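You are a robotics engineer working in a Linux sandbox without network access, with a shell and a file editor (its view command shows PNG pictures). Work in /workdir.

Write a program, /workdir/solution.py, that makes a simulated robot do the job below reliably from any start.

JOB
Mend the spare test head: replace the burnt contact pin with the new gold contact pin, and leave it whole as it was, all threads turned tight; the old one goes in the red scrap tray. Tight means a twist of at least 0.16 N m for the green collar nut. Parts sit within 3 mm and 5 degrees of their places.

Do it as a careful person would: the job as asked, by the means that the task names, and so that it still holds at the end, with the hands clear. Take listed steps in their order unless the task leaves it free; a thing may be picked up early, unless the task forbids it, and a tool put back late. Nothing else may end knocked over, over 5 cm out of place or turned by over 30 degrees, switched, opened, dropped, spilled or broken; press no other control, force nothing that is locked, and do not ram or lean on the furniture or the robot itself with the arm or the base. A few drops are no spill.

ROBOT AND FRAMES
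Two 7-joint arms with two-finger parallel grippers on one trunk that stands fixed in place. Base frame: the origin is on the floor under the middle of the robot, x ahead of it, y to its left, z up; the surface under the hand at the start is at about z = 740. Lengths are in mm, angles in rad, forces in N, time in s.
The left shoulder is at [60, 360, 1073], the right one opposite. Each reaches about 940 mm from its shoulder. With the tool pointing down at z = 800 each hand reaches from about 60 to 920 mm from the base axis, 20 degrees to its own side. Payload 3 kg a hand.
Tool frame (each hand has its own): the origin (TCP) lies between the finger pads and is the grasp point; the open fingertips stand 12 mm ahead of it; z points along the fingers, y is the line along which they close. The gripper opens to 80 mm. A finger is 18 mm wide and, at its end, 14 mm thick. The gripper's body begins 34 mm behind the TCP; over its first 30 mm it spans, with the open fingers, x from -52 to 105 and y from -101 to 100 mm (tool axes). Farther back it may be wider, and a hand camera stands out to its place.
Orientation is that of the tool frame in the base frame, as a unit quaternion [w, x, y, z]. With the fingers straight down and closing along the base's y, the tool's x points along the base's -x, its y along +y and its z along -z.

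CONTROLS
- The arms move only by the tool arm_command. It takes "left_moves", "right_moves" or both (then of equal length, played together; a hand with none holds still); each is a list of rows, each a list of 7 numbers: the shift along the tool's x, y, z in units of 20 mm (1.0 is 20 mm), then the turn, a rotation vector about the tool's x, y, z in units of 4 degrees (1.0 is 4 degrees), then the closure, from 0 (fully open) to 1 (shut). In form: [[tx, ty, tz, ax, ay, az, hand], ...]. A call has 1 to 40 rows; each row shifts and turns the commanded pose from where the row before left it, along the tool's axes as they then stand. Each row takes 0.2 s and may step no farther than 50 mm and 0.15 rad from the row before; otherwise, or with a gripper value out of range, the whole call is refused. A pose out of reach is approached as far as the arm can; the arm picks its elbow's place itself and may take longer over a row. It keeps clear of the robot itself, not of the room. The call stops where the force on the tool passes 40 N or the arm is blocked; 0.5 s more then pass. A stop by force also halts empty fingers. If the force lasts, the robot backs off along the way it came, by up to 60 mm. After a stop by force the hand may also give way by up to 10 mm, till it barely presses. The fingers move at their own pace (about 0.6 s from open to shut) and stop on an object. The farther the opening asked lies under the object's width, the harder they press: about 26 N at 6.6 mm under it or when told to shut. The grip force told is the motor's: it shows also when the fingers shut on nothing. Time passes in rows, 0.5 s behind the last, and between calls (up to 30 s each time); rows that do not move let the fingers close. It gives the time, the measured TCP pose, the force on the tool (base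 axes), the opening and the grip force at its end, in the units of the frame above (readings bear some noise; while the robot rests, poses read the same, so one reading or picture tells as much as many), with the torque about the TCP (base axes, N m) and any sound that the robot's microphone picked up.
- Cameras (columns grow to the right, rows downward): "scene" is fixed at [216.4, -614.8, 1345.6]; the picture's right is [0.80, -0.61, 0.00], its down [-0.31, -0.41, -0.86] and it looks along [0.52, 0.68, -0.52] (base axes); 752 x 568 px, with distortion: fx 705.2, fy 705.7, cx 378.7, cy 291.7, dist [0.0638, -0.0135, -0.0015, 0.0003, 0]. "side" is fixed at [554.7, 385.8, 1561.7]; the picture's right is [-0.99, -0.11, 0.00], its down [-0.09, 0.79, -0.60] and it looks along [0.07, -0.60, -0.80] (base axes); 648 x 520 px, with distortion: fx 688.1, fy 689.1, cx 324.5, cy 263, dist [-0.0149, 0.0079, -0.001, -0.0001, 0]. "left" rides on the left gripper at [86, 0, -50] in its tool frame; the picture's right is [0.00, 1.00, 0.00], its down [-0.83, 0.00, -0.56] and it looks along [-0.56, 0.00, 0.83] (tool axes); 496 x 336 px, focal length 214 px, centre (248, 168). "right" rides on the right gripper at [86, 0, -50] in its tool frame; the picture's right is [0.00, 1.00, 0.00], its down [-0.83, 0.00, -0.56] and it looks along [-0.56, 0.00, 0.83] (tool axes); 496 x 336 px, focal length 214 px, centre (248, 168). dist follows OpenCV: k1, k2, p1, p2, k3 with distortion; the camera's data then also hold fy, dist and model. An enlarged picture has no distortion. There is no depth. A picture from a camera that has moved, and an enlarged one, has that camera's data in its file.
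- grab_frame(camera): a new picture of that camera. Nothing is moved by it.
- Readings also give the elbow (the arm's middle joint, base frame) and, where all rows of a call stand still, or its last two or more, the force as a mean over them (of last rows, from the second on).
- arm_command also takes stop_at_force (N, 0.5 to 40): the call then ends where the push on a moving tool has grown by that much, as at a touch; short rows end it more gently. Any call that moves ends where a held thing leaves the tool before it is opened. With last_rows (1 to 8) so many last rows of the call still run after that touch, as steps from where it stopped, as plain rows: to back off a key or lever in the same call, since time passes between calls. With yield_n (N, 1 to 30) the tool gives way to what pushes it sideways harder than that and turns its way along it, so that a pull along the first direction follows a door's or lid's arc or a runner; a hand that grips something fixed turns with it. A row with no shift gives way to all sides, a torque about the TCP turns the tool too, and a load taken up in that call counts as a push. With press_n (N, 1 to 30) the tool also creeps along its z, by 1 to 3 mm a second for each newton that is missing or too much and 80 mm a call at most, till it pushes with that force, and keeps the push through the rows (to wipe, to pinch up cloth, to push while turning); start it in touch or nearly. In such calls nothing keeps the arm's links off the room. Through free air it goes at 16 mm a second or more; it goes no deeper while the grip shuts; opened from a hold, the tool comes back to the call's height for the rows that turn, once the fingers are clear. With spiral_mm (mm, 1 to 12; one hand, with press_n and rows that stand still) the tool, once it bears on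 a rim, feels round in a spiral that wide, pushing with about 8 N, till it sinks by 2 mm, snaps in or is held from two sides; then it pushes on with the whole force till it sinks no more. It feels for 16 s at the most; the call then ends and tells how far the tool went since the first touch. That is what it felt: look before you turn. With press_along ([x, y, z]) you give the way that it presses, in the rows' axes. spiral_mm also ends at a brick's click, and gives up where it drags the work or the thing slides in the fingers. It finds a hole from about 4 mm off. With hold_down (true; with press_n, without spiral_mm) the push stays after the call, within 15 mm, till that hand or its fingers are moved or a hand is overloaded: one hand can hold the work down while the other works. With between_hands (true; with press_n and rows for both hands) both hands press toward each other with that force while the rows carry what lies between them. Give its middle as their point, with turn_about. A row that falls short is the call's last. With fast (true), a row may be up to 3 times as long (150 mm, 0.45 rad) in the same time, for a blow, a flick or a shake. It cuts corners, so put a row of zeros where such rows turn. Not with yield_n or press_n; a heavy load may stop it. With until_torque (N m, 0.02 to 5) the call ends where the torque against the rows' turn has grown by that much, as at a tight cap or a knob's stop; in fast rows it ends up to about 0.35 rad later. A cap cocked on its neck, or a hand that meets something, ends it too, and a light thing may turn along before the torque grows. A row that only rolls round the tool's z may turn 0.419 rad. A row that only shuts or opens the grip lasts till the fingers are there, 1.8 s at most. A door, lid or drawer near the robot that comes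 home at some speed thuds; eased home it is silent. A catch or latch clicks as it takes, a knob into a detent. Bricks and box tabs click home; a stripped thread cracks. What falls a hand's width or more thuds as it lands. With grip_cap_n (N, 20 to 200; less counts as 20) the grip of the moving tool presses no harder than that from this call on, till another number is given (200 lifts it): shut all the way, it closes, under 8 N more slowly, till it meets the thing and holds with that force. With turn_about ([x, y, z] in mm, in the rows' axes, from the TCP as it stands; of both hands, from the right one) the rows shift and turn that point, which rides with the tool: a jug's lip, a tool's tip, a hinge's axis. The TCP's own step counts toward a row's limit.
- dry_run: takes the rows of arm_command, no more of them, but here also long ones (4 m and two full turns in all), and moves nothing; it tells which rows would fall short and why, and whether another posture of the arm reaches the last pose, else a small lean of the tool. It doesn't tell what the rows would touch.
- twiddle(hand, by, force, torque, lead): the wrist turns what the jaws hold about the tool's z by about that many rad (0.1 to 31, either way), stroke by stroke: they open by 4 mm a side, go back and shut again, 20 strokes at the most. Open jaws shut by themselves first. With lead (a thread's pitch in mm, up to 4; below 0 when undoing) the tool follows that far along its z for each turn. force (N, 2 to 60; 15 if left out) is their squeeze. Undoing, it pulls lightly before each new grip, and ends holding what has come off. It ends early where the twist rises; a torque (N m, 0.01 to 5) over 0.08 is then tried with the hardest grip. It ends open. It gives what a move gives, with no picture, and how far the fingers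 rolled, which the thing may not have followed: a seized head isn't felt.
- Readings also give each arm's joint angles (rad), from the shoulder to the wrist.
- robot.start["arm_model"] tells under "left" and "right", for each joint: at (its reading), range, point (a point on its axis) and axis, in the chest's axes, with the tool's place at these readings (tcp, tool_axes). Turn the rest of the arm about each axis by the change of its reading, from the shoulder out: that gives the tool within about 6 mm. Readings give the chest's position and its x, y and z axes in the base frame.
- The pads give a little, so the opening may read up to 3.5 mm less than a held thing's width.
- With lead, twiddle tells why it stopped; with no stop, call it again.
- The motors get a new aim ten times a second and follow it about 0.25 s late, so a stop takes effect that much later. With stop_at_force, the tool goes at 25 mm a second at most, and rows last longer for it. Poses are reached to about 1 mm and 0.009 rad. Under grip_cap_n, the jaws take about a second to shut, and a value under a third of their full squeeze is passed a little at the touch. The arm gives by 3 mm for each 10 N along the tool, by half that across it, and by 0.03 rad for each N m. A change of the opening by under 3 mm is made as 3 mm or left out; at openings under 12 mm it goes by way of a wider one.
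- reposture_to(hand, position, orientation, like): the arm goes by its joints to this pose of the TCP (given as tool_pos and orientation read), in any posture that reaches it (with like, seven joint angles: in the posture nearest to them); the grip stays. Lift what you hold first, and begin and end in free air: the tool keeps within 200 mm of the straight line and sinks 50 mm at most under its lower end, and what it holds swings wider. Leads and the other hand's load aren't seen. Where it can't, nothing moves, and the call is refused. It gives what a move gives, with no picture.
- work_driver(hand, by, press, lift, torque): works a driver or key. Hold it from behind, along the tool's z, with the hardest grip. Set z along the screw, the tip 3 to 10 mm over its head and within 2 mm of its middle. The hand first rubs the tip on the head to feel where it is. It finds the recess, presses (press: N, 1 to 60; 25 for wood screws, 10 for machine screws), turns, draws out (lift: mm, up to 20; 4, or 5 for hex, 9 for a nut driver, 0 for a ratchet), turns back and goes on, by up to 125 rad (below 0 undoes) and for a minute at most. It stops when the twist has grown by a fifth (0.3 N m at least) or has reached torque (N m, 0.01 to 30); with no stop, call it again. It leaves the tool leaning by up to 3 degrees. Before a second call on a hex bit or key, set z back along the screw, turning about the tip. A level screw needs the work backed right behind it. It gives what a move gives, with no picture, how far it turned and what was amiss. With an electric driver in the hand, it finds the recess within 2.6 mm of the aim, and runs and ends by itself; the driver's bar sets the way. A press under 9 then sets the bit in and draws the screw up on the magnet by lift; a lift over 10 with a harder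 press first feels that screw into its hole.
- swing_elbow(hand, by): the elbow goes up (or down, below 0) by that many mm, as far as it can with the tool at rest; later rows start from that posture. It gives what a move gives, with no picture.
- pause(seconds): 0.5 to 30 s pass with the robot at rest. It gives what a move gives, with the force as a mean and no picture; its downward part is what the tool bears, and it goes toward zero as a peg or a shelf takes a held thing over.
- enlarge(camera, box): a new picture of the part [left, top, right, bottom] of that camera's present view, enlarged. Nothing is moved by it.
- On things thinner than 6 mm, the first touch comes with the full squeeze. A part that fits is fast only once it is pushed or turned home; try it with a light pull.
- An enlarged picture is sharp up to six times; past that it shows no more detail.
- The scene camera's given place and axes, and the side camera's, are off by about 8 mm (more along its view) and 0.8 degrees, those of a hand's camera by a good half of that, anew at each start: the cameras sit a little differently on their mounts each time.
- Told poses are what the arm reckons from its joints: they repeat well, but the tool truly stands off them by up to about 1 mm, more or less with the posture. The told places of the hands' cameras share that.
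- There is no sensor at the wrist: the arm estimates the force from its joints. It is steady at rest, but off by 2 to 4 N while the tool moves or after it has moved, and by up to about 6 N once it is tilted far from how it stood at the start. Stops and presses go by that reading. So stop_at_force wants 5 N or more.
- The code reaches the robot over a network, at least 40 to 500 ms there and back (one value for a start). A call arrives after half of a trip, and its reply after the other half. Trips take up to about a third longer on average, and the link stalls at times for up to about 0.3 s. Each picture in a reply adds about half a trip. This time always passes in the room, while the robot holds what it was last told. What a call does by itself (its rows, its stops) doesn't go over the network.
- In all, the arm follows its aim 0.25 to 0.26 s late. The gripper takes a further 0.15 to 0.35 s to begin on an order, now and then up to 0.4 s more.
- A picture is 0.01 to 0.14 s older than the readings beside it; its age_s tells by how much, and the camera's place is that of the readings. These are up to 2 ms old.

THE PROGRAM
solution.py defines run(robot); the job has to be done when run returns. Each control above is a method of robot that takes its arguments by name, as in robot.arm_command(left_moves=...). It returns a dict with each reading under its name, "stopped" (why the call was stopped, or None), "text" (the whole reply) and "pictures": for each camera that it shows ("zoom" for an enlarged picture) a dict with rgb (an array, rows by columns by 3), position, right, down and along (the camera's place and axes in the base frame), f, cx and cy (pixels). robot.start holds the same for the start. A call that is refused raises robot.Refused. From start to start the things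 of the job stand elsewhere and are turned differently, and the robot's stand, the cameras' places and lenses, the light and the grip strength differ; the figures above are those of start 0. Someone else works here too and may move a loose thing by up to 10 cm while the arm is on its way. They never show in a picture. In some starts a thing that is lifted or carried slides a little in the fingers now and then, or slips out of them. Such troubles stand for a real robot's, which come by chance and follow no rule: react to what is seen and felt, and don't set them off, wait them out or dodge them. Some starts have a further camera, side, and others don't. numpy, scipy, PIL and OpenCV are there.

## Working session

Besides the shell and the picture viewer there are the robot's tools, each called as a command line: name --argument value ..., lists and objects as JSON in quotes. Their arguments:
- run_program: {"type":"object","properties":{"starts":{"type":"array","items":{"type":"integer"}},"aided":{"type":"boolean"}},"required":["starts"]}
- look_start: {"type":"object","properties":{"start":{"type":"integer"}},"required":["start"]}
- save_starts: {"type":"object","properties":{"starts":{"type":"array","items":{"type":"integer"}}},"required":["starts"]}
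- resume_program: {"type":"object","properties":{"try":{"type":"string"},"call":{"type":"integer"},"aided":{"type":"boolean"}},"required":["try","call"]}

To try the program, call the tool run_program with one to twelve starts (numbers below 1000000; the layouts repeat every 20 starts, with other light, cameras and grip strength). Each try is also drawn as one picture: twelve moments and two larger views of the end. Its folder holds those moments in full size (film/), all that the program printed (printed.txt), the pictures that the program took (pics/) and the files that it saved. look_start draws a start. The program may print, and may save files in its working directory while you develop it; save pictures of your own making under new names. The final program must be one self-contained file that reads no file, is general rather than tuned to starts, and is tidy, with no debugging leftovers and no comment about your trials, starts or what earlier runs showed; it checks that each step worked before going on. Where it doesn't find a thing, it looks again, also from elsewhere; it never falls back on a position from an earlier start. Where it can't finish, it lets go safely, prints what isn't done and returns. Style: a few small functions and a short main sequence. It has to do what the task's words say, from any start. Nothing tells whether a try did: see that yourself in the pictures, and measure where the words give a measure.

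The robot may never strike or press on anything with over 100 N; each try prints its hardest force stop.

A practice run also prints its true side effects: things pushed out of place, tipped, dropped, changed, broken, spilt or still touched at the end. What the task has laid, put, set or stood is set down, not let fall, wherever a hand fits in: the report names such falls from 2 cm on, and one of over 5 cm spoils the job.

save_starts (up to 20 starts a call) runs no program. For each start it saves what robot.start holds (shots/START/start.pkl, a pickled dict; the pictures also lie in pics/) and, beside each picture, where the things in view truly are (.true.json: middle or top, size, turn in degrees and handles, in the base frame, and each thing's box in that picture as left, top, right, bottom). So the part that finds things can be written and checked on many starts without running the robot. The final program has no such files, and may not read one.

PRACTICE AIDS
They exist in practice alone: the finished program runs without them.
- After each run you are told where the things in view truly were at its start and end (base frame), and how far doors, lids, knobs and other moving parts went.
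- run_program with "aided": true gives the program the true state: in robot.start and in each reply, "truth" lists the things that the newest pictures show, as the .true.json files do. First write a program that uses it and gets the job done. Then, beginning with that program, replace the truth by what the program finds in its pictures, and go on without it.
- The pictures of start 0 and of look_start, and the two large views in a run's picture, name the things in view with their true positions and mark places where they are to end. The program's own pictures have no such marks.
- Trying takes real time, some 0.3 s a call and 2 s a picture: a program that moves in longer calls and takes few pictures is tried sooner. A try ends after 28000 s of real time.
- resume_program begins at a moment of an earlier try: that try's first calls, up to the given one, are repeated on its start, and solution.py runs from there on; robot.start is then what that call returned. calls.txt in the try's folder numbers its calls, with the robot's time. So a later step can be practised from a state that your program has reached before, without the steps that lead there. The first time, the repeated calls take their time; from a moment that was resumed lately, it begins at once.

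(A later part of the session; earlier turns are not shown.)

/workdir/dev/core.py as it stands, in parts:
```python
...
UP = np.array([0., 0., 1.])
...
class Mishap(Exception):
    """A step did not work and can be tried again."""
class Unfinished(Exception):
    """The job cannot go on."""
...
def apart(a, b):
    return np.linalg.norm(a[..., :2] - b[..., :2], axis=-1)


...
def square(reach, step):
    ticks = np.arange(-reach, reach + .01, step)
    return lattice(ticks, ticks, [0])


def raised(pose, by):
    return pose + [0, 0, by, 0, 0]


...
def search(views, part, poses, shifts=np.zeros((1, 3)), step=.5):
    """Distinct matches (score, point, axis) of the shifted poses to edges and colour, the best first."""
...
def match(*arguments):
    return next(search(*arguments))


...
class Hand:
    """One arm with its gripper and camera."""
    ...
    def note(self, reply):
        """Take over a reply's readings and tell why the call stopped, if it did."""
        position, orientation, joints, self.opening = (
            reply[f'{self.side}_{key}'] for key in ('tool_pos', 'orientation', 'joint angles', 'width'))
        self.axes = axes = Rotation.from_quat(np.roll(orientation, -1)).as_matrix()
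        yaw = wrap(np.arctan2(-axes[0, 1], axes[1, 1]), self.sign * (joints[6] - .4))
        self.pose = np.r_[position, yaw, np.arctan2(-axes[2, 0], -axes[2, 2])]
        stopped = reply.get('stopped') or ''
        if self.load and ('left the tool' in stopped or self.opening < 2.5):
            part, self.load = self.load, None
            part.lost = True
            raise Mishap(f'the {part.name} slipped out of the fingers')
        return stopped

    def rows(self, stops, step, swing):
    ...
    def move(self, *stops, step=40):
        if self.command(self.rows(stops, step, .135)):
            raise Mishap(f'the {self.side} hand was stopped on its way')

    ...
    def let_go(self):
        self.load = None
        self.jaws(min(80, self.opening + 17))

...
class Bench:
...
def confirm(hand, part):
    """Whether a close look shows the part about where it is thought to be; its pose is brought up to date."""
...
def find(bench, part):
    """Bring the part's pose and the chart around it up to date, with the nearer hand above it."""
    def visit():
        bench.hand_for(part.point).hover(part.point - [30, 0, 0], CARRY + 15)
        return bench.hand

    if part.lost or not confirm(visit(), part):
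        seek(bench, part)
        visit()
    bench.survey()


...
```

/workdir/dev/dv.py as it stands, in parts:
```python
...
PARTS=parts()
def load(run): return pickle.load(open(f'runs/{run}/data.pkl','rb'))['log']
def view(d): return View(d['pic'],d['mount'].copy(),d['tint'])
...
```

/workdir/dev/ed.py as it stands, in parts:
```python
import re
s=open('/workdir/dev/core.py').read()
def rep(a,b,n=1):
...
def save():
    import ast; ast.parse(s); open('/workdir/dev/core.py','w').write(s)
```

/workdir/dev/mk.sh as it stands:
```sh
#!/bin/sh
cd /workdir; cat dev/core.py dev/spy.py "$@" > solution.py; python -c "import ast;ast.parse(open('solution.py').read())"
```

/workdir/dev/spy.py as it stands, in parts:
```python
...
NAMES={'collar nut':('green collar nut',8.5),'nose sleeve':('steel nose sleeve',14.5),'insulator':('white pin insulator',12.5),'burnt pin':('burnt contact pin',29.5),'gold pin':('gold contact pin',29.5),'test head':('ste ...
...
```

```bash
cd /workdir; sed -n 88,125p runs/032_start110/calls.txt | tr '\n' ';'; ls runs/032_start110/pics | grep png | sed -n 28,60p | tr '\n' ' '; ls runs/032_start110/film
```

```text
88 220.3 s arm_command;89 224.5 s arm_command;90 226.7 s arm_command;91 228.0 s arm_command;92 228.1 s dry_run;93 229.4 s arm_command;94 231.0 s arm_command;95 233.4 s arm_command;96 233.5 s grab_frame;97 237.3 s arm_command;98 237.4 s grab_frame;99 239.9 s arm_command;100 240.0 s grab_frame;101 243.2 s arm_command;102 245.8 s arm_command;103 245.9 s enlarge;104 249.7 s arm_command;105 249.8 s enlarge;106 252.2 s arm_command;107 252.3 s enlarge;108 266.3 s arm_command;109 266.3 s grab_frame;110 269.4 s arm_command;111 272.9 s arm_command;112 273.0 s enlarge;113 275.5 s arm_command;114 275.6 s grab_frame;115 279.4 s arm_command;116 279.5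 s grab_frame;117 282.0 s arm_command;118 282.1 s grab_frame;119 285.3 s arm_command;120 287.9 s arm_command;121 287.9 s enlarge;122 291.8 s arm_command;123 291.8 s enlarge;124 294.2 s arm_command;125 294.3 s enlarge;059_zoom.png 062_zoom.png 064_zoom.png 068_zoom.png 069_right.png 074_zoom.png 090_zoom.png 098_zoom.png 099_right.png 101_zoom.png 102_right.png 106_zoom.png 116_right.png 119_right.png 121_right.png 124_zoom.png 126_zoom.png 129_zoom.png 132_left.png 135_zoom.png 137_right.png 139_right.png 142_right.png 145_zoom.png 147_zoom.png 149_zoom.png 152_zoom.png 154_zoom.png 156_zoom.png 160_zoom.png 162_zoom.png 164_zoom.png 167_zoom.png 00_0s.png
01_21s.png
02_40s.png
03_65s.png
04_90s.png
05_198s.png
06_237s.png
07_304s.png
08_372s.png
09_460s.png
10_550s.png
11_681s.png
```

View /workdir/runs/032_start110/film.png

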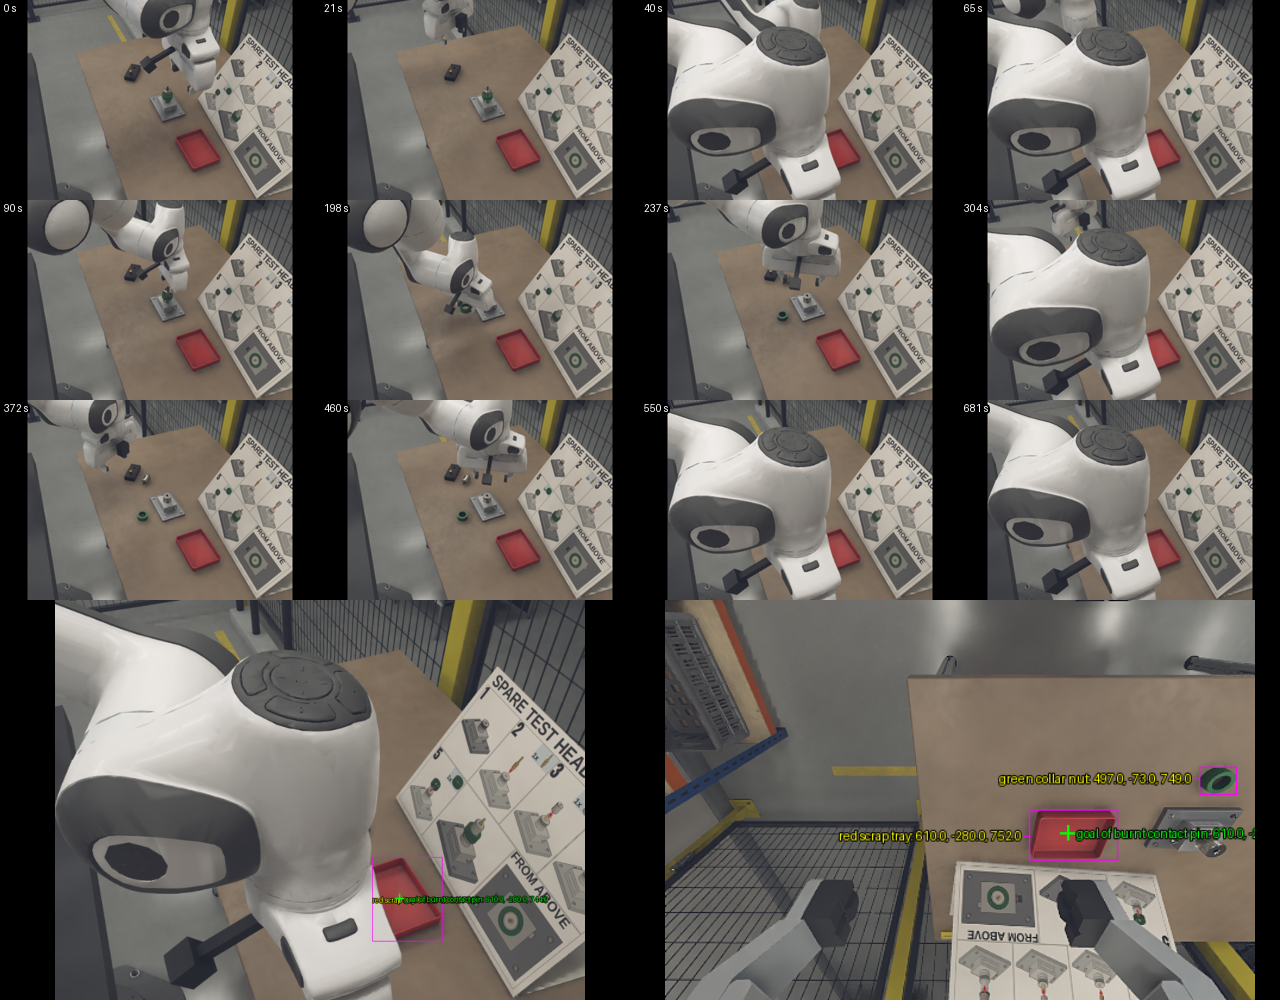

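```bash
cd /workdir; python - <<'EOF'
import cv2,numpy as np
N=['090_zoom','098_zoom','099_right','101_zoom','102_right','106_zoom','116_right','124_zoom','126_zoom']
t=[]
for n in N:
    im=cv2.imread(f'runs/032_start110/pics/{n}.png'); im=cv2.resize(im,(600,406)); cv2.putText(im,n,(2,14),0,.5,(0,255,255),1); t.append(im)
cv2.imwrite('/tmp/a.png',np.vstack([np.hstack(t[k:k+3]) for k in (0,3,6)]))
EOF
sed -n 78,96p runs/032_start110/calls.txt | tr '\n' ';'
```

```text
78 213.7 s arm_command;79 213.7 s enlarge;80 213.9 s grab_frame;81 215.4 s arm_command;82 215.4 s enlarge;83 215.7 s grab_frame;84 216.3 s dry_run;85 217.3 s arm_command;86 218.5 s arm_command;87 218.6 s enlarge;88 220.3 s arm_command;89 224.5 s arm_command;90 226.7 s arm_command;91 228.0 s arm_command;92 228.1 s dry_run;93 229.4 s arm_command;94 231.0 s arm_command;95 233.4 s arm_command;96 233.5 s grab_frame;
```

View /tmp/a.png

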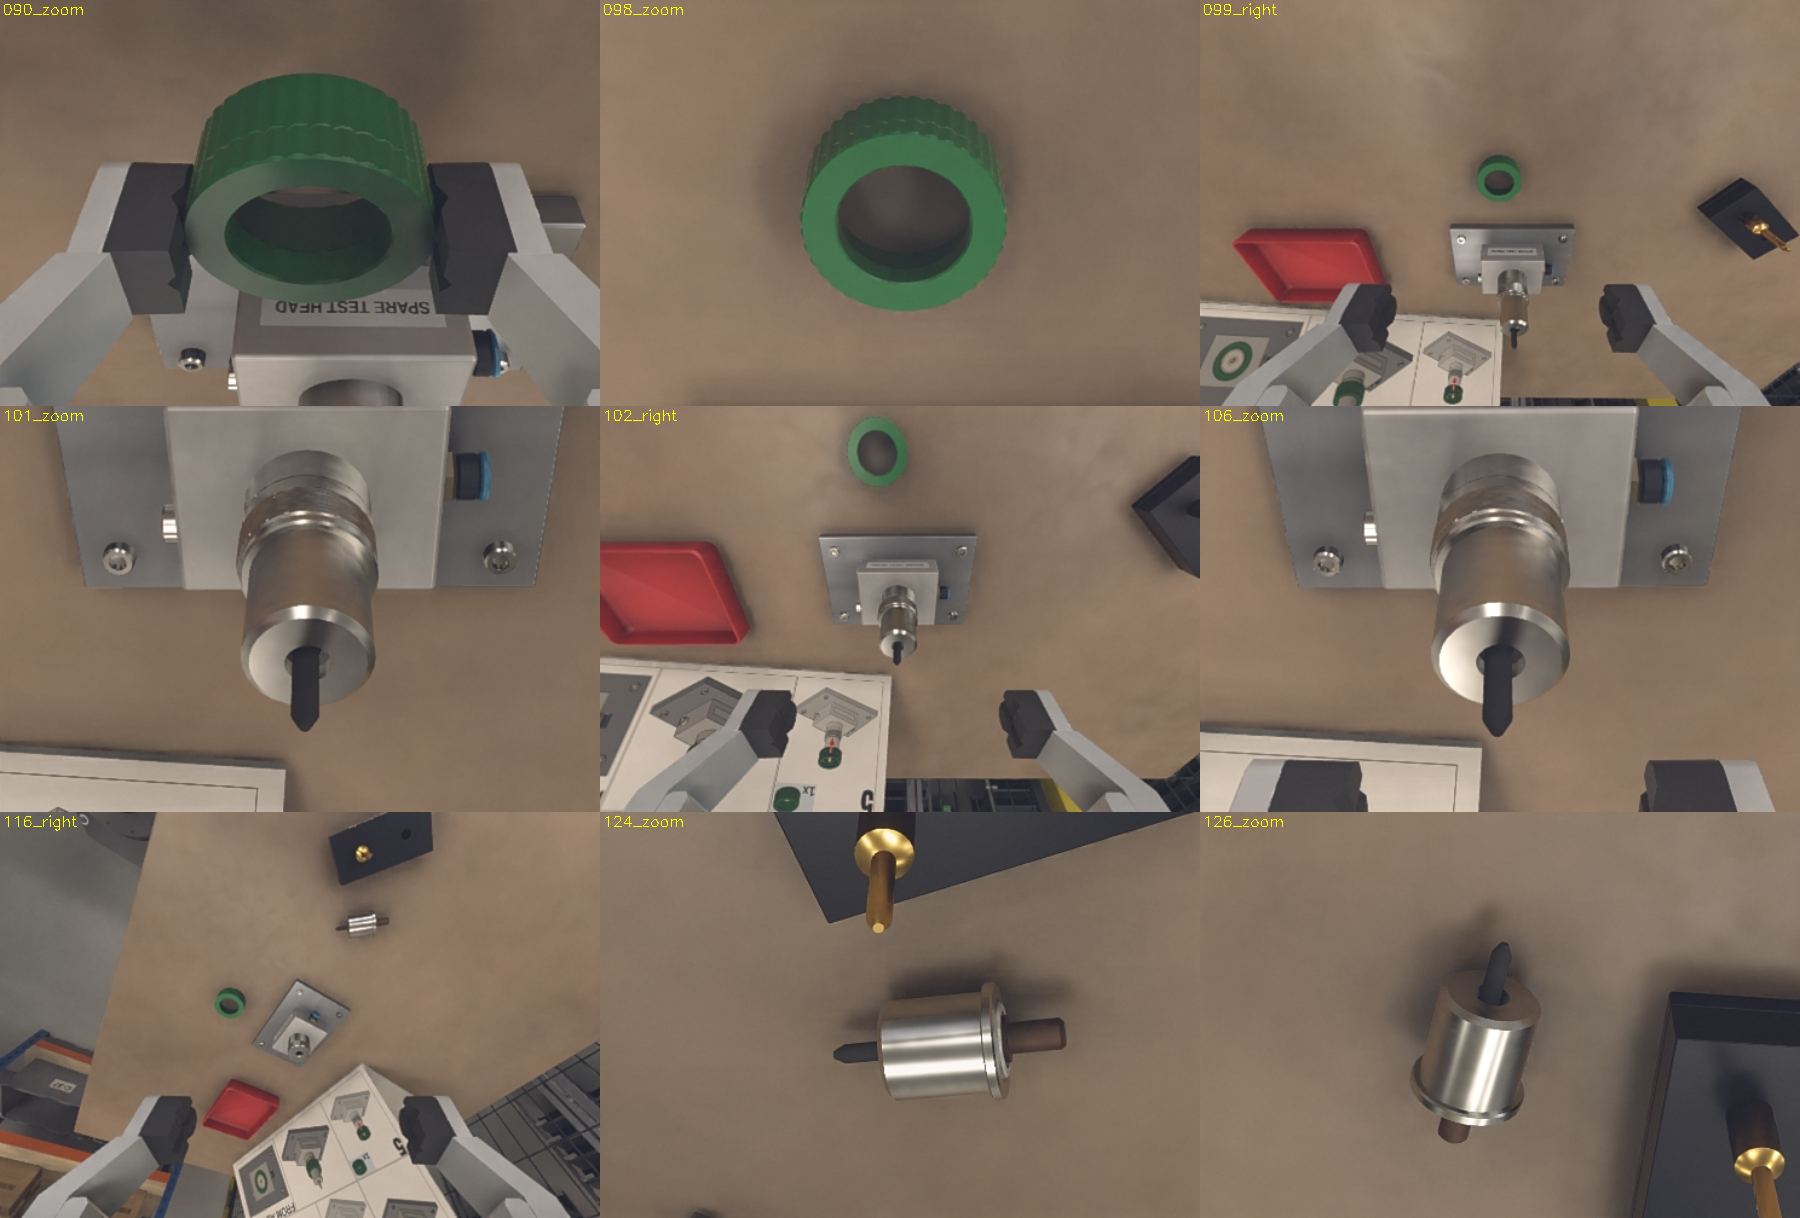

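```bash
cd /workdir; cat > solution.py <<'EOF'
def run(robot):
    s = robot.start
    print(s['text'][:1500] if 0 else (s['right_tool_pos'], s['right_width'], s['right_finger_force'], s['stopped']))
    r = robot.grab_frame(camera='right')
    print([(t['name'], t['centre'], t.get('tilt')) for t in r['truth'] if 'centre' in t])
    robot.enlarge(camera='right', box=[148, 140, 348, 276])
    robot.enlarge(camera='scene', box=[300, 200, 560, 396])
EOF
```

```text
(no output)
```

resume_program --try "032_start110" --call 93 --aided true

```text
start 110: the program ran to its end; ended at 230 s after 3 calls; force stops 0; side effects: burnt pin is still touched; picture: runs/033_start110/film.png
truly, at the start (base frame, mm): gold contact pin middle [530.0, 156.0, 775.0], turned -128.0 degrees; steel nose sleeve middle [600.0, -60.0, 817.0], turned -90.0 degrees; green collar nut middle [600.0, -60.0, 803.0], turned -90.0 degrees; burnt contact pin middle [600.0, -60.0, 817.0], turned -90.0 degrees; red scrap tray top [610.0, -280.0, 744.0], turned -90.0 degrees; red scrap tray middle [610.0, -280.0, 752.0], turned -90.0 degrees; leaflet middle [803.0, -287.0, 873.0], turned -95.0 degrees; spare pin block middle [544.0, 173.0, 750.0], turned -128.0 degrees
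truly, at the end (base frame, mm): gold contact pin middle [530.0, 156.0, 775.0], turned -128.0 degrees; steel nose sleeve middle [600.0, -59.0, 826.0], turned -89.0 degrees; green collar nut middle [497.0, -73.0, 749.0], turned 89.0 degrees; burnt contact pin middle [600.0, -60.0, 828.0], turned -90.0 degrees; red scrap tray top [610.0, -280.0, 744.0], turned -90.0 degrees; red scrap tray middle [610.0, -280.0, 752.0], turned -90.0 degrees; spare pin block middle [544.0, 173.0, 750.0], turned -128.0 degrees; leaflet middle [803.0, -287.0, 873.0], turned -95.0 degrees
([598.9, -59.1, 858.8], 3.8, 24.2, 'stopped in row 5 (right hand): the held thing left the tool; the commanded pose is now the measured one')
[('gold contact pin', [530.0, 156.0, 775.0], 0), ('steel nose sleeve', [600.0, -59.0, 826.0], 1), ('green collar nut', [497.0, -73.0, 749.0], 0), ('burnt contact pin', [600.0, -60.0, 828.0], 0), ('red scrap tray', [610.0, -280.0, 752.0], 0), ('spare pin block', [544.0, 173.0, 750.0], 0), ('leaflet', [803.0, -287.0, 873.0], 0)]
```

```bash
cd /workdir; cat > dev/conf.py <<'EOF'
import sys,glob,collections; sys.path.insert(0,'dev')
from dv import *
D=collections.defaultdict(list)
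for run in sorted(glob.glob('runs/02[56]_start*'))[::2]:
    L=load(run[5:]); seen=collections.Counter()
    for d in L:
        if not d['tag'].startswith('confirm:') or d['neck'] is None: continue
        if abs(d['pose'][:2]-d['neck'][:2]+[30,0]).max()>4 or abs(d['pose'][2]-905)>3: continue
        name=d['tag'][8:]; seen[name]+=1
        state=name+(' (gold in)' if seen['gold pin'] and name!='gold pin' else '')+(' threaded' if name=='collar nut' and not seen['gold pin'] else '')
        v=view(d)
        for n,p in PARTS.items():
            if n=='test head': continue
            D[state,n].append(match([v],p,[(d['neck']+p.seat,UP)],square(3,.5))[0])
for s in dict.fromkeys(k[0] for k in D):
    print('%-24s'%s,len(D[s,'insulator']),' | '.join('%s %.2f-%.2f'%(n[:9],min(D[s,n]),max(D[s,n])) for n in PARTS if n!='test head'))
EOF
python dev/conf.py
```

```text
collar nut threaded      10 collar nu 0.46-0.54 | nose slee 0.28-0.34 | insulator 0.06-0.15 | burnt pin 0.25-0.35 | gold pin 0.00-0.00
nose sleeve              10 collar nu 0.00-0.00 | nose slee 0.56-0.63 | insulator 0.16-0.27 | burnt pin 0.28-0.39 | gold pin 0.00-0.00
insulator                10 collar nu 0.00-0.00 | nose slee 0.15-0.23 | insulator 0.64-0.75 | burnt pin 0.29-0.39 | gold pin 0.00-0.00
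burnt pin                10 collar nu 0.00-0.00 | nose slee 0.11-0.16 | insulator 0.01-0.06 | burnt pin 0.70-0.83 | gold pin 0.00-0.00
gold pin                 10 collar nu 0.00-0.00 | nose slee 0.11-0.15 | insulator 0.00-0.11 | burnt pin 0.00-0.08 | gold pin 0.71-0.79
insulator (gold in)      10 collar nu 0.00-0.00 | nose slee 0.16-0.23 | insulator 0.67-0.74 | burnt pin 0.00-0.00 | gold pin 0.25-0.39
nose sleeve (gold in)    10 collar nu 0.00-0.00 | nose slee 0.57-0.64 | insulator 0.15-0.25 | burnt pin 0.00-0.07 | gold pin 0.25-0.34
collar nut (gold in)     10 collar nu 0.53-0.60 | nose slee 0.24-0.30 | insulator 0.06-0.14 | burnt pin 0.00-0.08 | gold pin 0.21-0.28
```

```bash
cd /workdir; python - <<'EOF'
import sys
sys.path.insert(0,'/workdir/dev'); import ed; from ed import *
rep('''            part, self.load = self.load, None
            part.lost = True
            raise Mishap(f'the {part.name} slipped out of the fingers')
        return stopped
''','''            self.lose_load()
        return stopped

    def lose_load(self):
        """Note a slip. Whatever the fingers have closed on instead is put back down before they open."""
        part, self.load = self.load, None
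        part.lost = True
        if self.opening > 1:
            self.feel(self.pose, (-20,))
            self.let_go()
        raise Mishap(f'the {part.name} slipped out of the fingers')
''')
rep('''    """Bring the part's pose and the chart around it up to date, with the nearer hand above it."""
''','''    """Bring the part's pose and the chart around it up to date, with the nearer hand above it.

    A part that was lost over the head may have fallen onto its seat.
    """
''')
rep('''    if part.lost or not confirm(visit(), part):
''','''    if part.lost and apart(bench.hand.pose, bench.hand.neck) < 25:
        part.lost, part.point, part.axis = False, bench.hand.neck + part.seat, UP
    if part.lost or not confirm(visit(), part):
''')
save()
EOF
cat > dev/seat.py <<'EOF'

# ======================= slips right over the head =======================
import os
RNG=np.random.default_rng(int.from_bytes(os.urandom(3),'big')); DONE={}; P_SLIP=.6
def slip(hand,up):
    part=hand.load; hand.load=None; print('  SLIP',part.name,'up' if up else 'down','at %.0f'%(hand.pose[2]-hand.neck[2]-part.seat[2]))
    c=1-(hand.opening+7)/80; z=[0]*6
    hand.robot.arm_command(**{hand.side+'_moves':[z+[c]]*3})
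    r=hand.robot.arm_command(**{hand.side+'_moves':[z+[1.]]*4})
    if up: r=hand.robot.arm_command(**{hand.side+'_moves':[list(hand.axes[2]*RNG.uniform(.3,.8))+[0,0,0,1.]]})
    print('   w',r[hand.side+'_width']); hand.load=part; hand.note({**r,'stopped':'left the tool'})
def chance(hand,up):
    key=(hand.load.name,up)
    if key in DONE or apart(hand.pose,hand.neck)>15: return False
    DONE[key]=1; return RNG.random()<P_SLIP
_carry=carry
def carry(bench,goal):
    hand=bench.hand
    if chance(hand,True): hand.move(raised(hand.pose,RNG.uniform(3,25 if hand.load.is_pin else 55)),step=11); slip(hand,True)
    _carry(bench,goal)
_feel=Hand.feel
def feel(hand,pose,heights):
    if len(heights)==6 and chance(hand,False):
        h=RNG.uniform(3,hand.pose[2]-pose[2]); _feel(hand,pose,[x for x in heights if x>h]+[h]); slip(hand,False)
    return _feel(hand,pose,heights)
Hand.feel=feel
_scan=scan
def scan(bench,part,*a):
    t=TRUTH.get(NAMES[part.name][0])
    if t and t['centre'][2]<700: raise Unfinished('ON THE FLOOR')
    STATE['scans']=STATE.get('scans',0)+1
    if STATE['scans']>7: raise Unfinished('SEEK FAILED')
    return _scan(bench,part,*a)
_seek=seek
def seek(bench,part):
    STATE['scans']=0; _seek(bench,part)
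EOF
cat > dev/quiet.py <<'EOF'

_run2=run
def run(robot):
    import sys,contextlib
    with open('log.txt','w') as f, contextlib.redirect_stdout(f): _run2(robot)
    print(*[l[:90] for l in open('log.txt').read().split('\n') if l.startswith(('Stopped','The test','The hand'))],sep='\n')
EOF
sh dev/mk.sh dev/seat.py dev/quiet.py
```

```text
(no output)
```

run_program --starts '[0,1,2,3,4,5,6,7]' --aided true

```text
start 0: the program ran to its end; ended at 941 s after 377 calls; force stops 0; side effects: none; picture: runs/034_start0/film.png
truly, at the start (base frame, mm): gold contact pin middle [613.0, 59.0, 775.0], turned -109.0 degrees; steel nose sleeve middle [700.0, -10.0, 817.0], turned -90.0 degrees; green collar nut middle [700.0, -10.0, 803.0], turned -90.0 degrees; burnt contact pin middle [700.0, -10.0, 817.0], turned -90.0 degrees; red scrap tray top [710.0, -230.0, 744.0], turned -90.0 degrees; red scrap tray middle [710.0, -230.0, 752.0], turned -90.0 degrees; spare pin block middle [620.0, 80.0, 750.0], turned -109.0 degrees; leaflet middle [940.0, -203.0, 873.0], turned -102.0 degrees
truly, at the end (base frame, mm): gold contact pin middle [700.0, -10.0, 817.0], turned -115.0 degrees; white pin insulator middle [700.0, -10.0, 815.0], turned -103.0 degrees; steel nose sleeve middle [700.0, -10.0, 817.0], turned -103.0 degrees; green collar nut middle [700.0, -10.0, 803.0], turned 106.0 degrees; burnt contact pin middle [709.0, -231.0, 750.0], turned -90.0 degrees; red scrap tray top [710.0, -230.0, 744.0], turned -90.0 degrees
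The test head is mended.

start 1: the program ran to its end; ended at 762 s after 339 calls; force stops 0; side effects: none; picture: runs/034_start1/film.png
truly, at the start (base frame, mm): gold contact pin middle [687.0, 71.0, 775.0], turned -98.0 degrees; steel nose sleeve middle [650.0, -60.0, 817.0], turned -90.0 degrees; green collar nut middle [650.0, -60.0, 803.0], turned -90.0 degrees; burnt contact pin middle [650.0, -60.0, 817.0], turned -90.0 degrees; red scrap tray top [660.0, -280.0, 744.0], turned -90.0 degrees; spare pin block middle [690.0, 93.0, 750.0], turned -98.0 degrees; red scrap tray middle [660.0, -280.0, 752.0], turned -90.0 degrees; leaflet middle [871.0, -329.0, 873.0], turned -97.0 degrees
truly, at the end (base frame, mm): gold contact pin middle [650.0, -60.0, 817.0], turned -101.0 degrees; white pin insulator middle [650.0, -60.0, 815.0], turned -82.0 degrees; steel nose sleeve middle [650.0, -60.0, 817.0], turned -80.0 degrees; green collar nut middle [650.0, -60.0, 803.0], turned -21.0 degrees; burnt contact pin middle [663.0, -278.0, 750.0], turned -90.0 degrees; red scrap tray top [660.0, -280.0, 744.0], turned -90.0 degrees
The test head is mended.

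start 2: the program ran to its end; ended at 767 s after 325 calls; force stops 0; side effects: none; picture: runs/034_start2/film.png
truly, at the start (base frame, mm): gold contact pin middle [661.0, 107.0, 775.0], turned -129.0 degrees; steel nose sleeve middle [600.0, -10.0, 817.0], turned -90.0 degrees; green collar nut middle [600.0, -10.0, 803.0], turned -90.0 degrees; burnt contact pin middle [600.0, -10.0, 817.0], turned -90.0 degrees; red scrap tray top [610.0, -230.0, 744.0], turned -90.0 degrees; red scrap tray middle [610.0, -230.0, 752.0], turned -90.0 degrees; spare pin block middle [675.0, 124.0, 750.0], turned -129.0 degrees; leaflet middle [831.0, -282.0, 873.0], turned -93.0 degrees
truly, at the end (base frame, mm): gold contact pin middle [600.0, -10.0, 817.0], turned -132.0 degrees; white pin insulator middle [600.0, -10.0, 815.0], turned -108.0 degrees; steel nose sleeve middle [600.0, -10.0, 817.0], turned -85.0 degrees; green collar nut middle [600.0, -10.0, 803.0], turned -49.0 degrees; burnt contact pin middle [613.0, -234.0, 750.0], turned -89.0 degrees; red scrap tray top [610.0, -230.0, 744.0], turned -90.0 degrees
The test head is mended.

start 3: the program ran to its end; ended at 731 s after 301 calls; force stops 1, the hardest at 40 N; side effects: none; picture: runs/034_start3/film.png
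truly, at the start (base frame, mm): gold contact pin middle [516.0, 255.0, 775.0], turned -83.0 degrees; steel nose sleeve middle [550.0, 40.0, 817.0], turned -90.0 degrees; green collar nut middle [550.0, 40.0, 803.0], turned -90.0 degrees; burnt contact pin middle [550.0, 40.0, 817.0], turned -90.0 degrees; red scrap tray top [560.0, -180.0, 744.0], turned -90.0 degrees; spare pin block middle [513.0, 277.0, 750.0], turned -83.0 degrees; leaflet middle [773.0, -111.0, 873.0], turned -85.0 degrees; red scrap tray middle [560.0, -180.0, 752.0], turned -90.0 degrees
truly, at the end (base frame, mm): gold contact pin middle [550.0, 40.0, 817.0], turned -77.0 degrees; white pin insulator middle [550.0, 41.0, 815.0], turned -68.0 degrees; steel nose sleeve middle [550.0, 40.0, 817.0], turned -94.0 degrees; green collar nut middle [550.0, 40.0, 803.0], turned 90.0 degrees; burnt contact pin middle [565.0, -179.0, 750.0], turned -91.0 degrees; red scrap tray top [560.0, -180.0, 744.0], turned -90.0 degrees; spare pin block middle [513.0, 276.0, 750.0], turned -83.0 degrees
The test head is mended.

start 4: the program ran to its end; ended at 609 s after 246 calls; force stops 0; side effects: none; picture: runs/034_start4/film.png
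truly, at the start (base frame, mm): gold contact pin middle [630.0, 319.0, 775.0], turned -109.0 degrees; steel nose sleeve middle [600.0, 90.0, 817.0], turned -90.0 degrees; green collar nut middle [600.0, 90.0, 803.0], turned -90.0 degrees; burnt contact pin middle [600.0, 90.0, 817.0], turned -90.0 degrees; red scrap tray top [610.0, -130.0, 744.0], turned -90.0 degrees; spare pin block middle [638.0, 339.0, 750.0], turned -109.0 degrees; red scrap tray middle [610.0, -130.0, 752.0], turned -90.0 degrees; leaflet middle [798.0, -150.0, 873.0], turned -85.0 degrees
truly, at the end (base frame, mm): gold contact pin middle [916.0, 566.0, 746.0], turned 58.0 degrees; white pin insulator middle [496.0, 156.0, 753.0], turned -89.0 degrees; steel nose sleeve middle [507.0, -8.0, 755.0], turned -90.0 degrees; green collar nut middle [496.0, 75.0, 749.0], turned 80.0 degrees; burnt contact pin middle [614.0, -125.0, 750.0], turned -90.0 degrees; red scrap tray top [610.0, -130.0, 744.0], turned -90.0 degrees; spare pin block middle [638.0, 339.0, 750.0], turned -109.0 degrees
Stopped: SEEK FAILED. Not done: fit the gold pin, fit the insulator, fit the nose sleeve,

start 5: the program ran to its end; ended at 682 s after 306 calls; force stops 0; side effects: none; picture: runs/034_start5/film.png
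truly, at the start (base frame, mm): gold contact pin middle [578.0, 158.0, 775.0], turned -120.0 degrees; steel nose sleeve middle [600.0, 40.0, 817.0], turned -90.0 degrees; green collar nut middle [600.0, 40.0, 803.0], turned -90.0 degrees; burnt contact pin middle [600.0, 40.0, 817.0], turned -90.0 degrees; red scrap tray top [610.0, -180.0, 744.0], turned -90.0 degrees; spare pin block middle [590.0, 177.0, 750.0], turned -120.0 degrees; red scrap tray middle [610.0, -180.0, 752.0], turned -90.0 degrees; leaflet middle [856.0, -112.0, 873.0], turned -86.0 degrees
truly, at the end (base frame, mm): gold contact pin middle [600.0, 40.0, 817.0], turned -68.0 degrees; white pin insulator middle [600.0, 40.0, 815.0], turned 4.0 degrees; steel nose sleeve middle [600.0, 40.0, 817.0], turned -90.0 degrees; green collar nut middle [600.0, 40.0, 803.0], turned 89.0 degrees; burnt contact pin middle [613.0, -175.0, 750.0], turned -91.0 degrees; red scrap tray top [610.0, -180.0, 744.0], turned -90.0 degrees
The test head is mended.

start 6: the program ran to its end; ended at 770 s after 301 calls; force stops 0; side effects: none; picture: runs/034_start6/film.png
truly, at the start (base frame, mm): gold contact pin middle [769.0, 120.0, 775.0], turned -72.0 degrees; steel nose sleeve middle [750.0, -60.0, 817.0], turned -90.0 degrees; green collar nut middle [750.0, -60.0, 803.0], turned -90.0 degrees; burnt contact pin middle [750.0, -60.0, 817.0], turned -90.0 degrees; red scrap tray top [760.0, -280.0, 744.0], turned -90.0 degrees; red scrap tray middle [760.0, -280.0, 752.0], turned -90.0 degrees; spare pin block middle [763.0, 141.0, 750.0], turned -72.0 degrees
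truly, at the end (base frame, mm): gold contact pin middle [750.0, -60.0, 817.0], turned -73.0 degrees; white pin insulator middle [749.0, -60.0, 815.0], turned -87.0 degrees; steel nose sleeve middle [750.0, -60.0, 817.0], turned -87.0 degrees; green collar nut middle [750.0, -60.0, 803.0], turned -39.0 degrees; burnt contact pin middle [759.0, -285.0, 750.0], turned -151.0 degrees; red scrap tray top [760.0, -280.0, 744.0], turned -90.0 degrees
The test head is mended.

start 7: the program ran to its end; ended at 704 s after 306 calls; force stops 0; side effects: none; picture: runs/034_start7/film.png
truly, at the start (base frame, mm): gold contact pin middle [605.0, 168.0, 775.0], turned -102.0 degrees; steel nose sleeve middle [700.0, 40.0, 817.0], turned -90.0 degrees; green collar nut middle [700.0, 40.0, 803.0], turned -90.0 degrees; burnt contact pin middle [700.0, 40.0, 817.0], turned -90.0 degrees; red scrap tray top [710.0, -180.0, 744.0], turned -90.0 degrees; red scrap tray middle [710.0, -180.0, 752.0], turned -90.0 degrees; leaflet middle [906.0, -143.0, 873.0], turned -81.0 degrees; spare pin block middle [609.0, 189.0, 750.0], turned -102.0 degrees
truly, at the end (base frame, mm): gold contact pin middle [700.0, 40.0, 817.0], turned 31.0 degrees; white pin insulator middle [700.0, 40.0, 815.0], turned -80.0 degrees; steel nose sleeve middle [700.0, 40.0, 817.0], turned -84.0 degrees; green collar nut middle [700.0, 40.0, 803.0], turned -45.0 degrees; burnt contact pin middle [712.0, -179.0, 750.0], turned -89.0 degrees; red scrap tray top [710.0, -180.0, 744.0], turned -90.0 degrees
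The test head is mended.
```

```bash
cd /workdir; python - <<'EOF'
import glob,re
for f in sorted(glob.glob('runs/034_start*/log.txt')):
    L=open(f).read().split('\n'); print('==',f[5:15])
    for i,l in enumerate(L):
        if 'SLIP' in l:
            out=[l.strip()[5:],L[i+1].strip()[:12]]
            for m in L[i+2:]:
                if 'SLIP' in m or ' plan ' in m: break
                if x:=re.search(r'confirm ([a-z ]+): (\w+) \[([\d.]+).*err (\[.*\]) true tilt (\d+)',m): out.append(f'{x[1][:5]} {x[2][0]} {x[3]}'+('' if x[2]=='True' and int(x[5])<4 else f' {x[4]} t{x[5]}'))
                if x:=re.search(r' scan .*-> ([\d.]+)',m): out.append('s'+x[1])
                if x:=re.search(r' seek .*err (\[.*\]) true tilt (\d+)',m): out.append(f'SEEK {x[1]} t{x[2]}')
                if 'stop ' in m: out.append(m[-110:])
            print(' | '.join(out))
EOF
grep -A22 "SLIP gold" runs/034_start4/log.txt | cut -c1-190 | head -24
```

```text
== 034_start0
nose sleeve up at 45 | ** truth ste | nose  T 0.51
insulator up at 7 | ** truth whi | insul T 0.68
burnt pin up at 3 | ** truth bur | burnt T 0.66
gold pin down at 16 | ** truth gol | gold  T 0.72 | insul T 0.89
insulator down at 11 | ** truth whi | insul T 0.68 | nose  T 0.68
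nose sleeve down at 48 | ** truth ste | nose  T 0.55 | colla T 0.85
collar nut down at 41 | ** truth gre | colla T 0.55 | colla T 0.53 | colla T 0.52
== 034_start1
collar nut up at 4 | ** truth gre | colla T 0.57
nose sleeve up at 25 | ** truth ste | nose  T 0.64
insulator up at 18 | ** truth whi | insul T 0.76
gold pin down at 17 | ** truth gol | gold  T 0.72 | insul T 0.89
insulator down at 9 | ** truth whi | insul T 0.78 | nose  T 0.66
collar nut down at 14 | ** truth gre | colla T 0.56 | colla T 0.57 | colla T 0.58
== 034_start2
collar nut up at 6 | ** truth gre | colla T 0.58
nose sleeve up at 18 | ** truth ste | nose  T 0.61
gold pin down at 15 | ** truth gol | gold  T 0.73 | insul T 0.89
insulator down at 20 | ** truth whi | insul T 0.67 | nose  T 0.73
collar nut down at 5 | w 38.4 | colla T 0.56 | colla T 0.53 | colla T 0.52
== 034_start3
nose sleeve up at 14 | ** truth ste | nose  T 0.6
burnt pin up at 14 | ** truth bur | burnt T 0.8
gold pin down at 5 | ** truth gol | gold  T 0.75 | insul T 0.89
insulator down at 41 | ** truth whi | insul T 0.74 | nose  T 0.71
nose sleeve down at 38 | ** truth ste | 2, 1.3, 1.1] w 0.0 stopped in row 2 (right hand): the force on the tool passed its limit at 40 N (the reading  | nose  T 0.57 | colla T 0.85
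collar nut down at 43 | ** truth gre | colla T 0.54 | colla T 0.56 | colla T 0.57
== 034_start4
insulator up at 36 | ** truth whi | insul T 0.69
== 034_start5
nose sleeve up at 32 | ** truth ste | nose  T 0.56
burnt pin up at 4 | ** truth bur | burnt T 0.82
insulator down at 40 | ** truth whi | insul T 0.71 | nose  T 0.68
nose sleeve down at 23 | ** truth ste | nose  T 0.54 | colla T 0.85
== 034_start6
collar nut up at 19 | ** truth gre | colla T 0.56
gold pin down at 24 | ** truth gol | gold  T 0.75 | insul T 0.93
insulator down at 35 | ** truth whi | insul T 0.68 | nose  T 0.66
nose sleeve down at 23 | ** truth ste | nose  T 0.52 | colla T 0.85
== 034_start7
collar nut up at 42 | ** truth gre | colla T 0.56
burnt pin up at 10 | ** truth bur | burnt T 0.8
gold pin down at 15 | ** truth gol | gold  T 0.74 | insul T 0.87
insulator down at 34 | ** truth whi | insul T 0.61 | nose  T 0.68
nose sleeve down at 45 | ** truth ste | nose  T 0.53 | colla T 0.81
collar nut down at 11 | ** truth gre | colla T 0.56 | colla T 0.51 | colla T 0.5
```

```bash
cd /workdir; sed -n '/confirm gold pin/,$p' runs/034_start4/log.txt | cut -c1-220 | head -32; grep -h "   w " runs/034_start*/log.txt | sort -k2 -n | uniq -c | tr '\n' ';'
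```

```text
 400.4 #54 confirm gold pin: True [0.61] mid [630.5 319.  776.1] tilt 0.0 | err [0.5 0.  1.1] true tilt 0
 400.4 #55 plan gold pin: left grasp [630.5 319.  776.6] [-0.  0.] touch 0 spot [600.5  90.2 788.3] n 1 lee 0 dry 11
 404.6 #56 confirm gold pin: True [0.66] mid [630.1 318.6 776.1] tilt 0.0 | err [ 0.1 -0.4  1.1] true tilt 0
 414.9 #56 pick gold pin: w 10.8 hold [-0.4  0.4  0.4]
      stop 422.3 from [629.7 318.2 776.9] of 31 [600.7, 89.2, 844.8] F [-0.6, -1.5, 1.3] w 0.0 stopped in row 31 (left hand): the held thing left the tool; the commanded pose is now the 
Trying again: the gold pin slipped out of the fingers.
      ** truth gold contact pin [671.0, 169.0, 754.0] -> [872.0, 494.0, 746.0] tilt 90
      ** truth gold contact pin [872.0, 494.0, 746.0] -> [916.0, 566.0, 746.0] tilt 90
 432.0 #57 confirm gold pin: False [0.0] mid [600.5  90.2 817.5] tilt 0.0 | err [-315.5 -475.8   71.5] true tilt 90
 442.2 #60 changes gold pin: [ 32. 230.] [ 32. -14.] [32. 18.] [ 52. 246.] [-104.  -14.] [ -20. -194.]
 456.4 #63 scan gold pin: [632. 320. 772.] cpu 8 -> 0.00 mid [614.1 302.4 762.6] tilt 18.2 | err [-301.9 -263.6   16.6] true tilt 90 0.00/18 0.00/18 0.00/18
 477.9 #66 scan gold pin: [632.  76. 761.] cpu 14 -> 0.00 mid [625.2  65.6 759.7] tilt 54.0 | err [-290.8 -500.4   13.7] true tilt 90 0.00/96 0.00/113 0.00/144
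 502.5 #69 scan gold pin: [632. 108. 761.] cpu 13 -> 0.00 mid [621.3  98.9 774.1] tilt 128.7 | err [-294.7 -467.1   28.1] true tilt 90 0.00/97 0.00/65 0.00/144
 530.1 #72 scan gold pin: [652. 336. 750.] cpu 7 -> 0.00 mid [632.8 317.5 763.5] tilt 17.1 | err [-283.2 -248.5   17.5] true tilt 90 0.00/17 0.00/17 0.00/17
 551.1 #75 scan gold pin: [496.  76. 750.] cpu 8 -> 0.00 mid [478.   56.9 764.3] tilt 20.6 | err [-438.  -509.1   18.3] true tilt 90 0.00/20 0.00/20 0.00/20
 569.0 #78 scan gold pin: [ 580. -104.  772.] cpu 7 -> 0.00 mid [ 560.3 -122.   762.7] tilt 17.5 | err [-355.7 -688.    16.7] true tilt 90 0.00/17 0.00/17 0.00/17
 586.2 #81 changes gold pin: [ 32. 230.] [ 32. -14.] [32. 18.] [ 52. 246.] [-104.   -6.] [-96. -30.]
 600.2 #84 scan gold pin: [632. 320. 772.] cpu 7 -> 0.00 mid [614.6 302.8 761.7] tilt 17.5 | err [-301.4 -263.2   15.7] true tilt 90 0.00/17 0.00/17 0.00/17
Stopped: SEEK FAILED. Not done: fit the gold pin, fit the insulator, fit the nose sleeve, tighten the collar nut.
      7    w 0.0;      1    w 2.8;      1    w 3.4;      1    w 3.5;      4    w 3.6;      2    w 3.9;      1    w 4.2;      1    w 4.3;      1    w 4.4;      1    w 4.5;      1    w 10.2;      1    w 10.5;      1    w 10.6;      2    w 10.9;      1    w 17.1;      1    w 17.5;      1    w 17.6;      1    w 18.2;      1    w 18.4;      1    w 18.5;      1    w 23.9;      1    w 24.2;      1    w 24.4;      1    w 24.5;      1    w 37.7;      1    w 38.2;      1    w 38.4;      1    w 39.2;
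```

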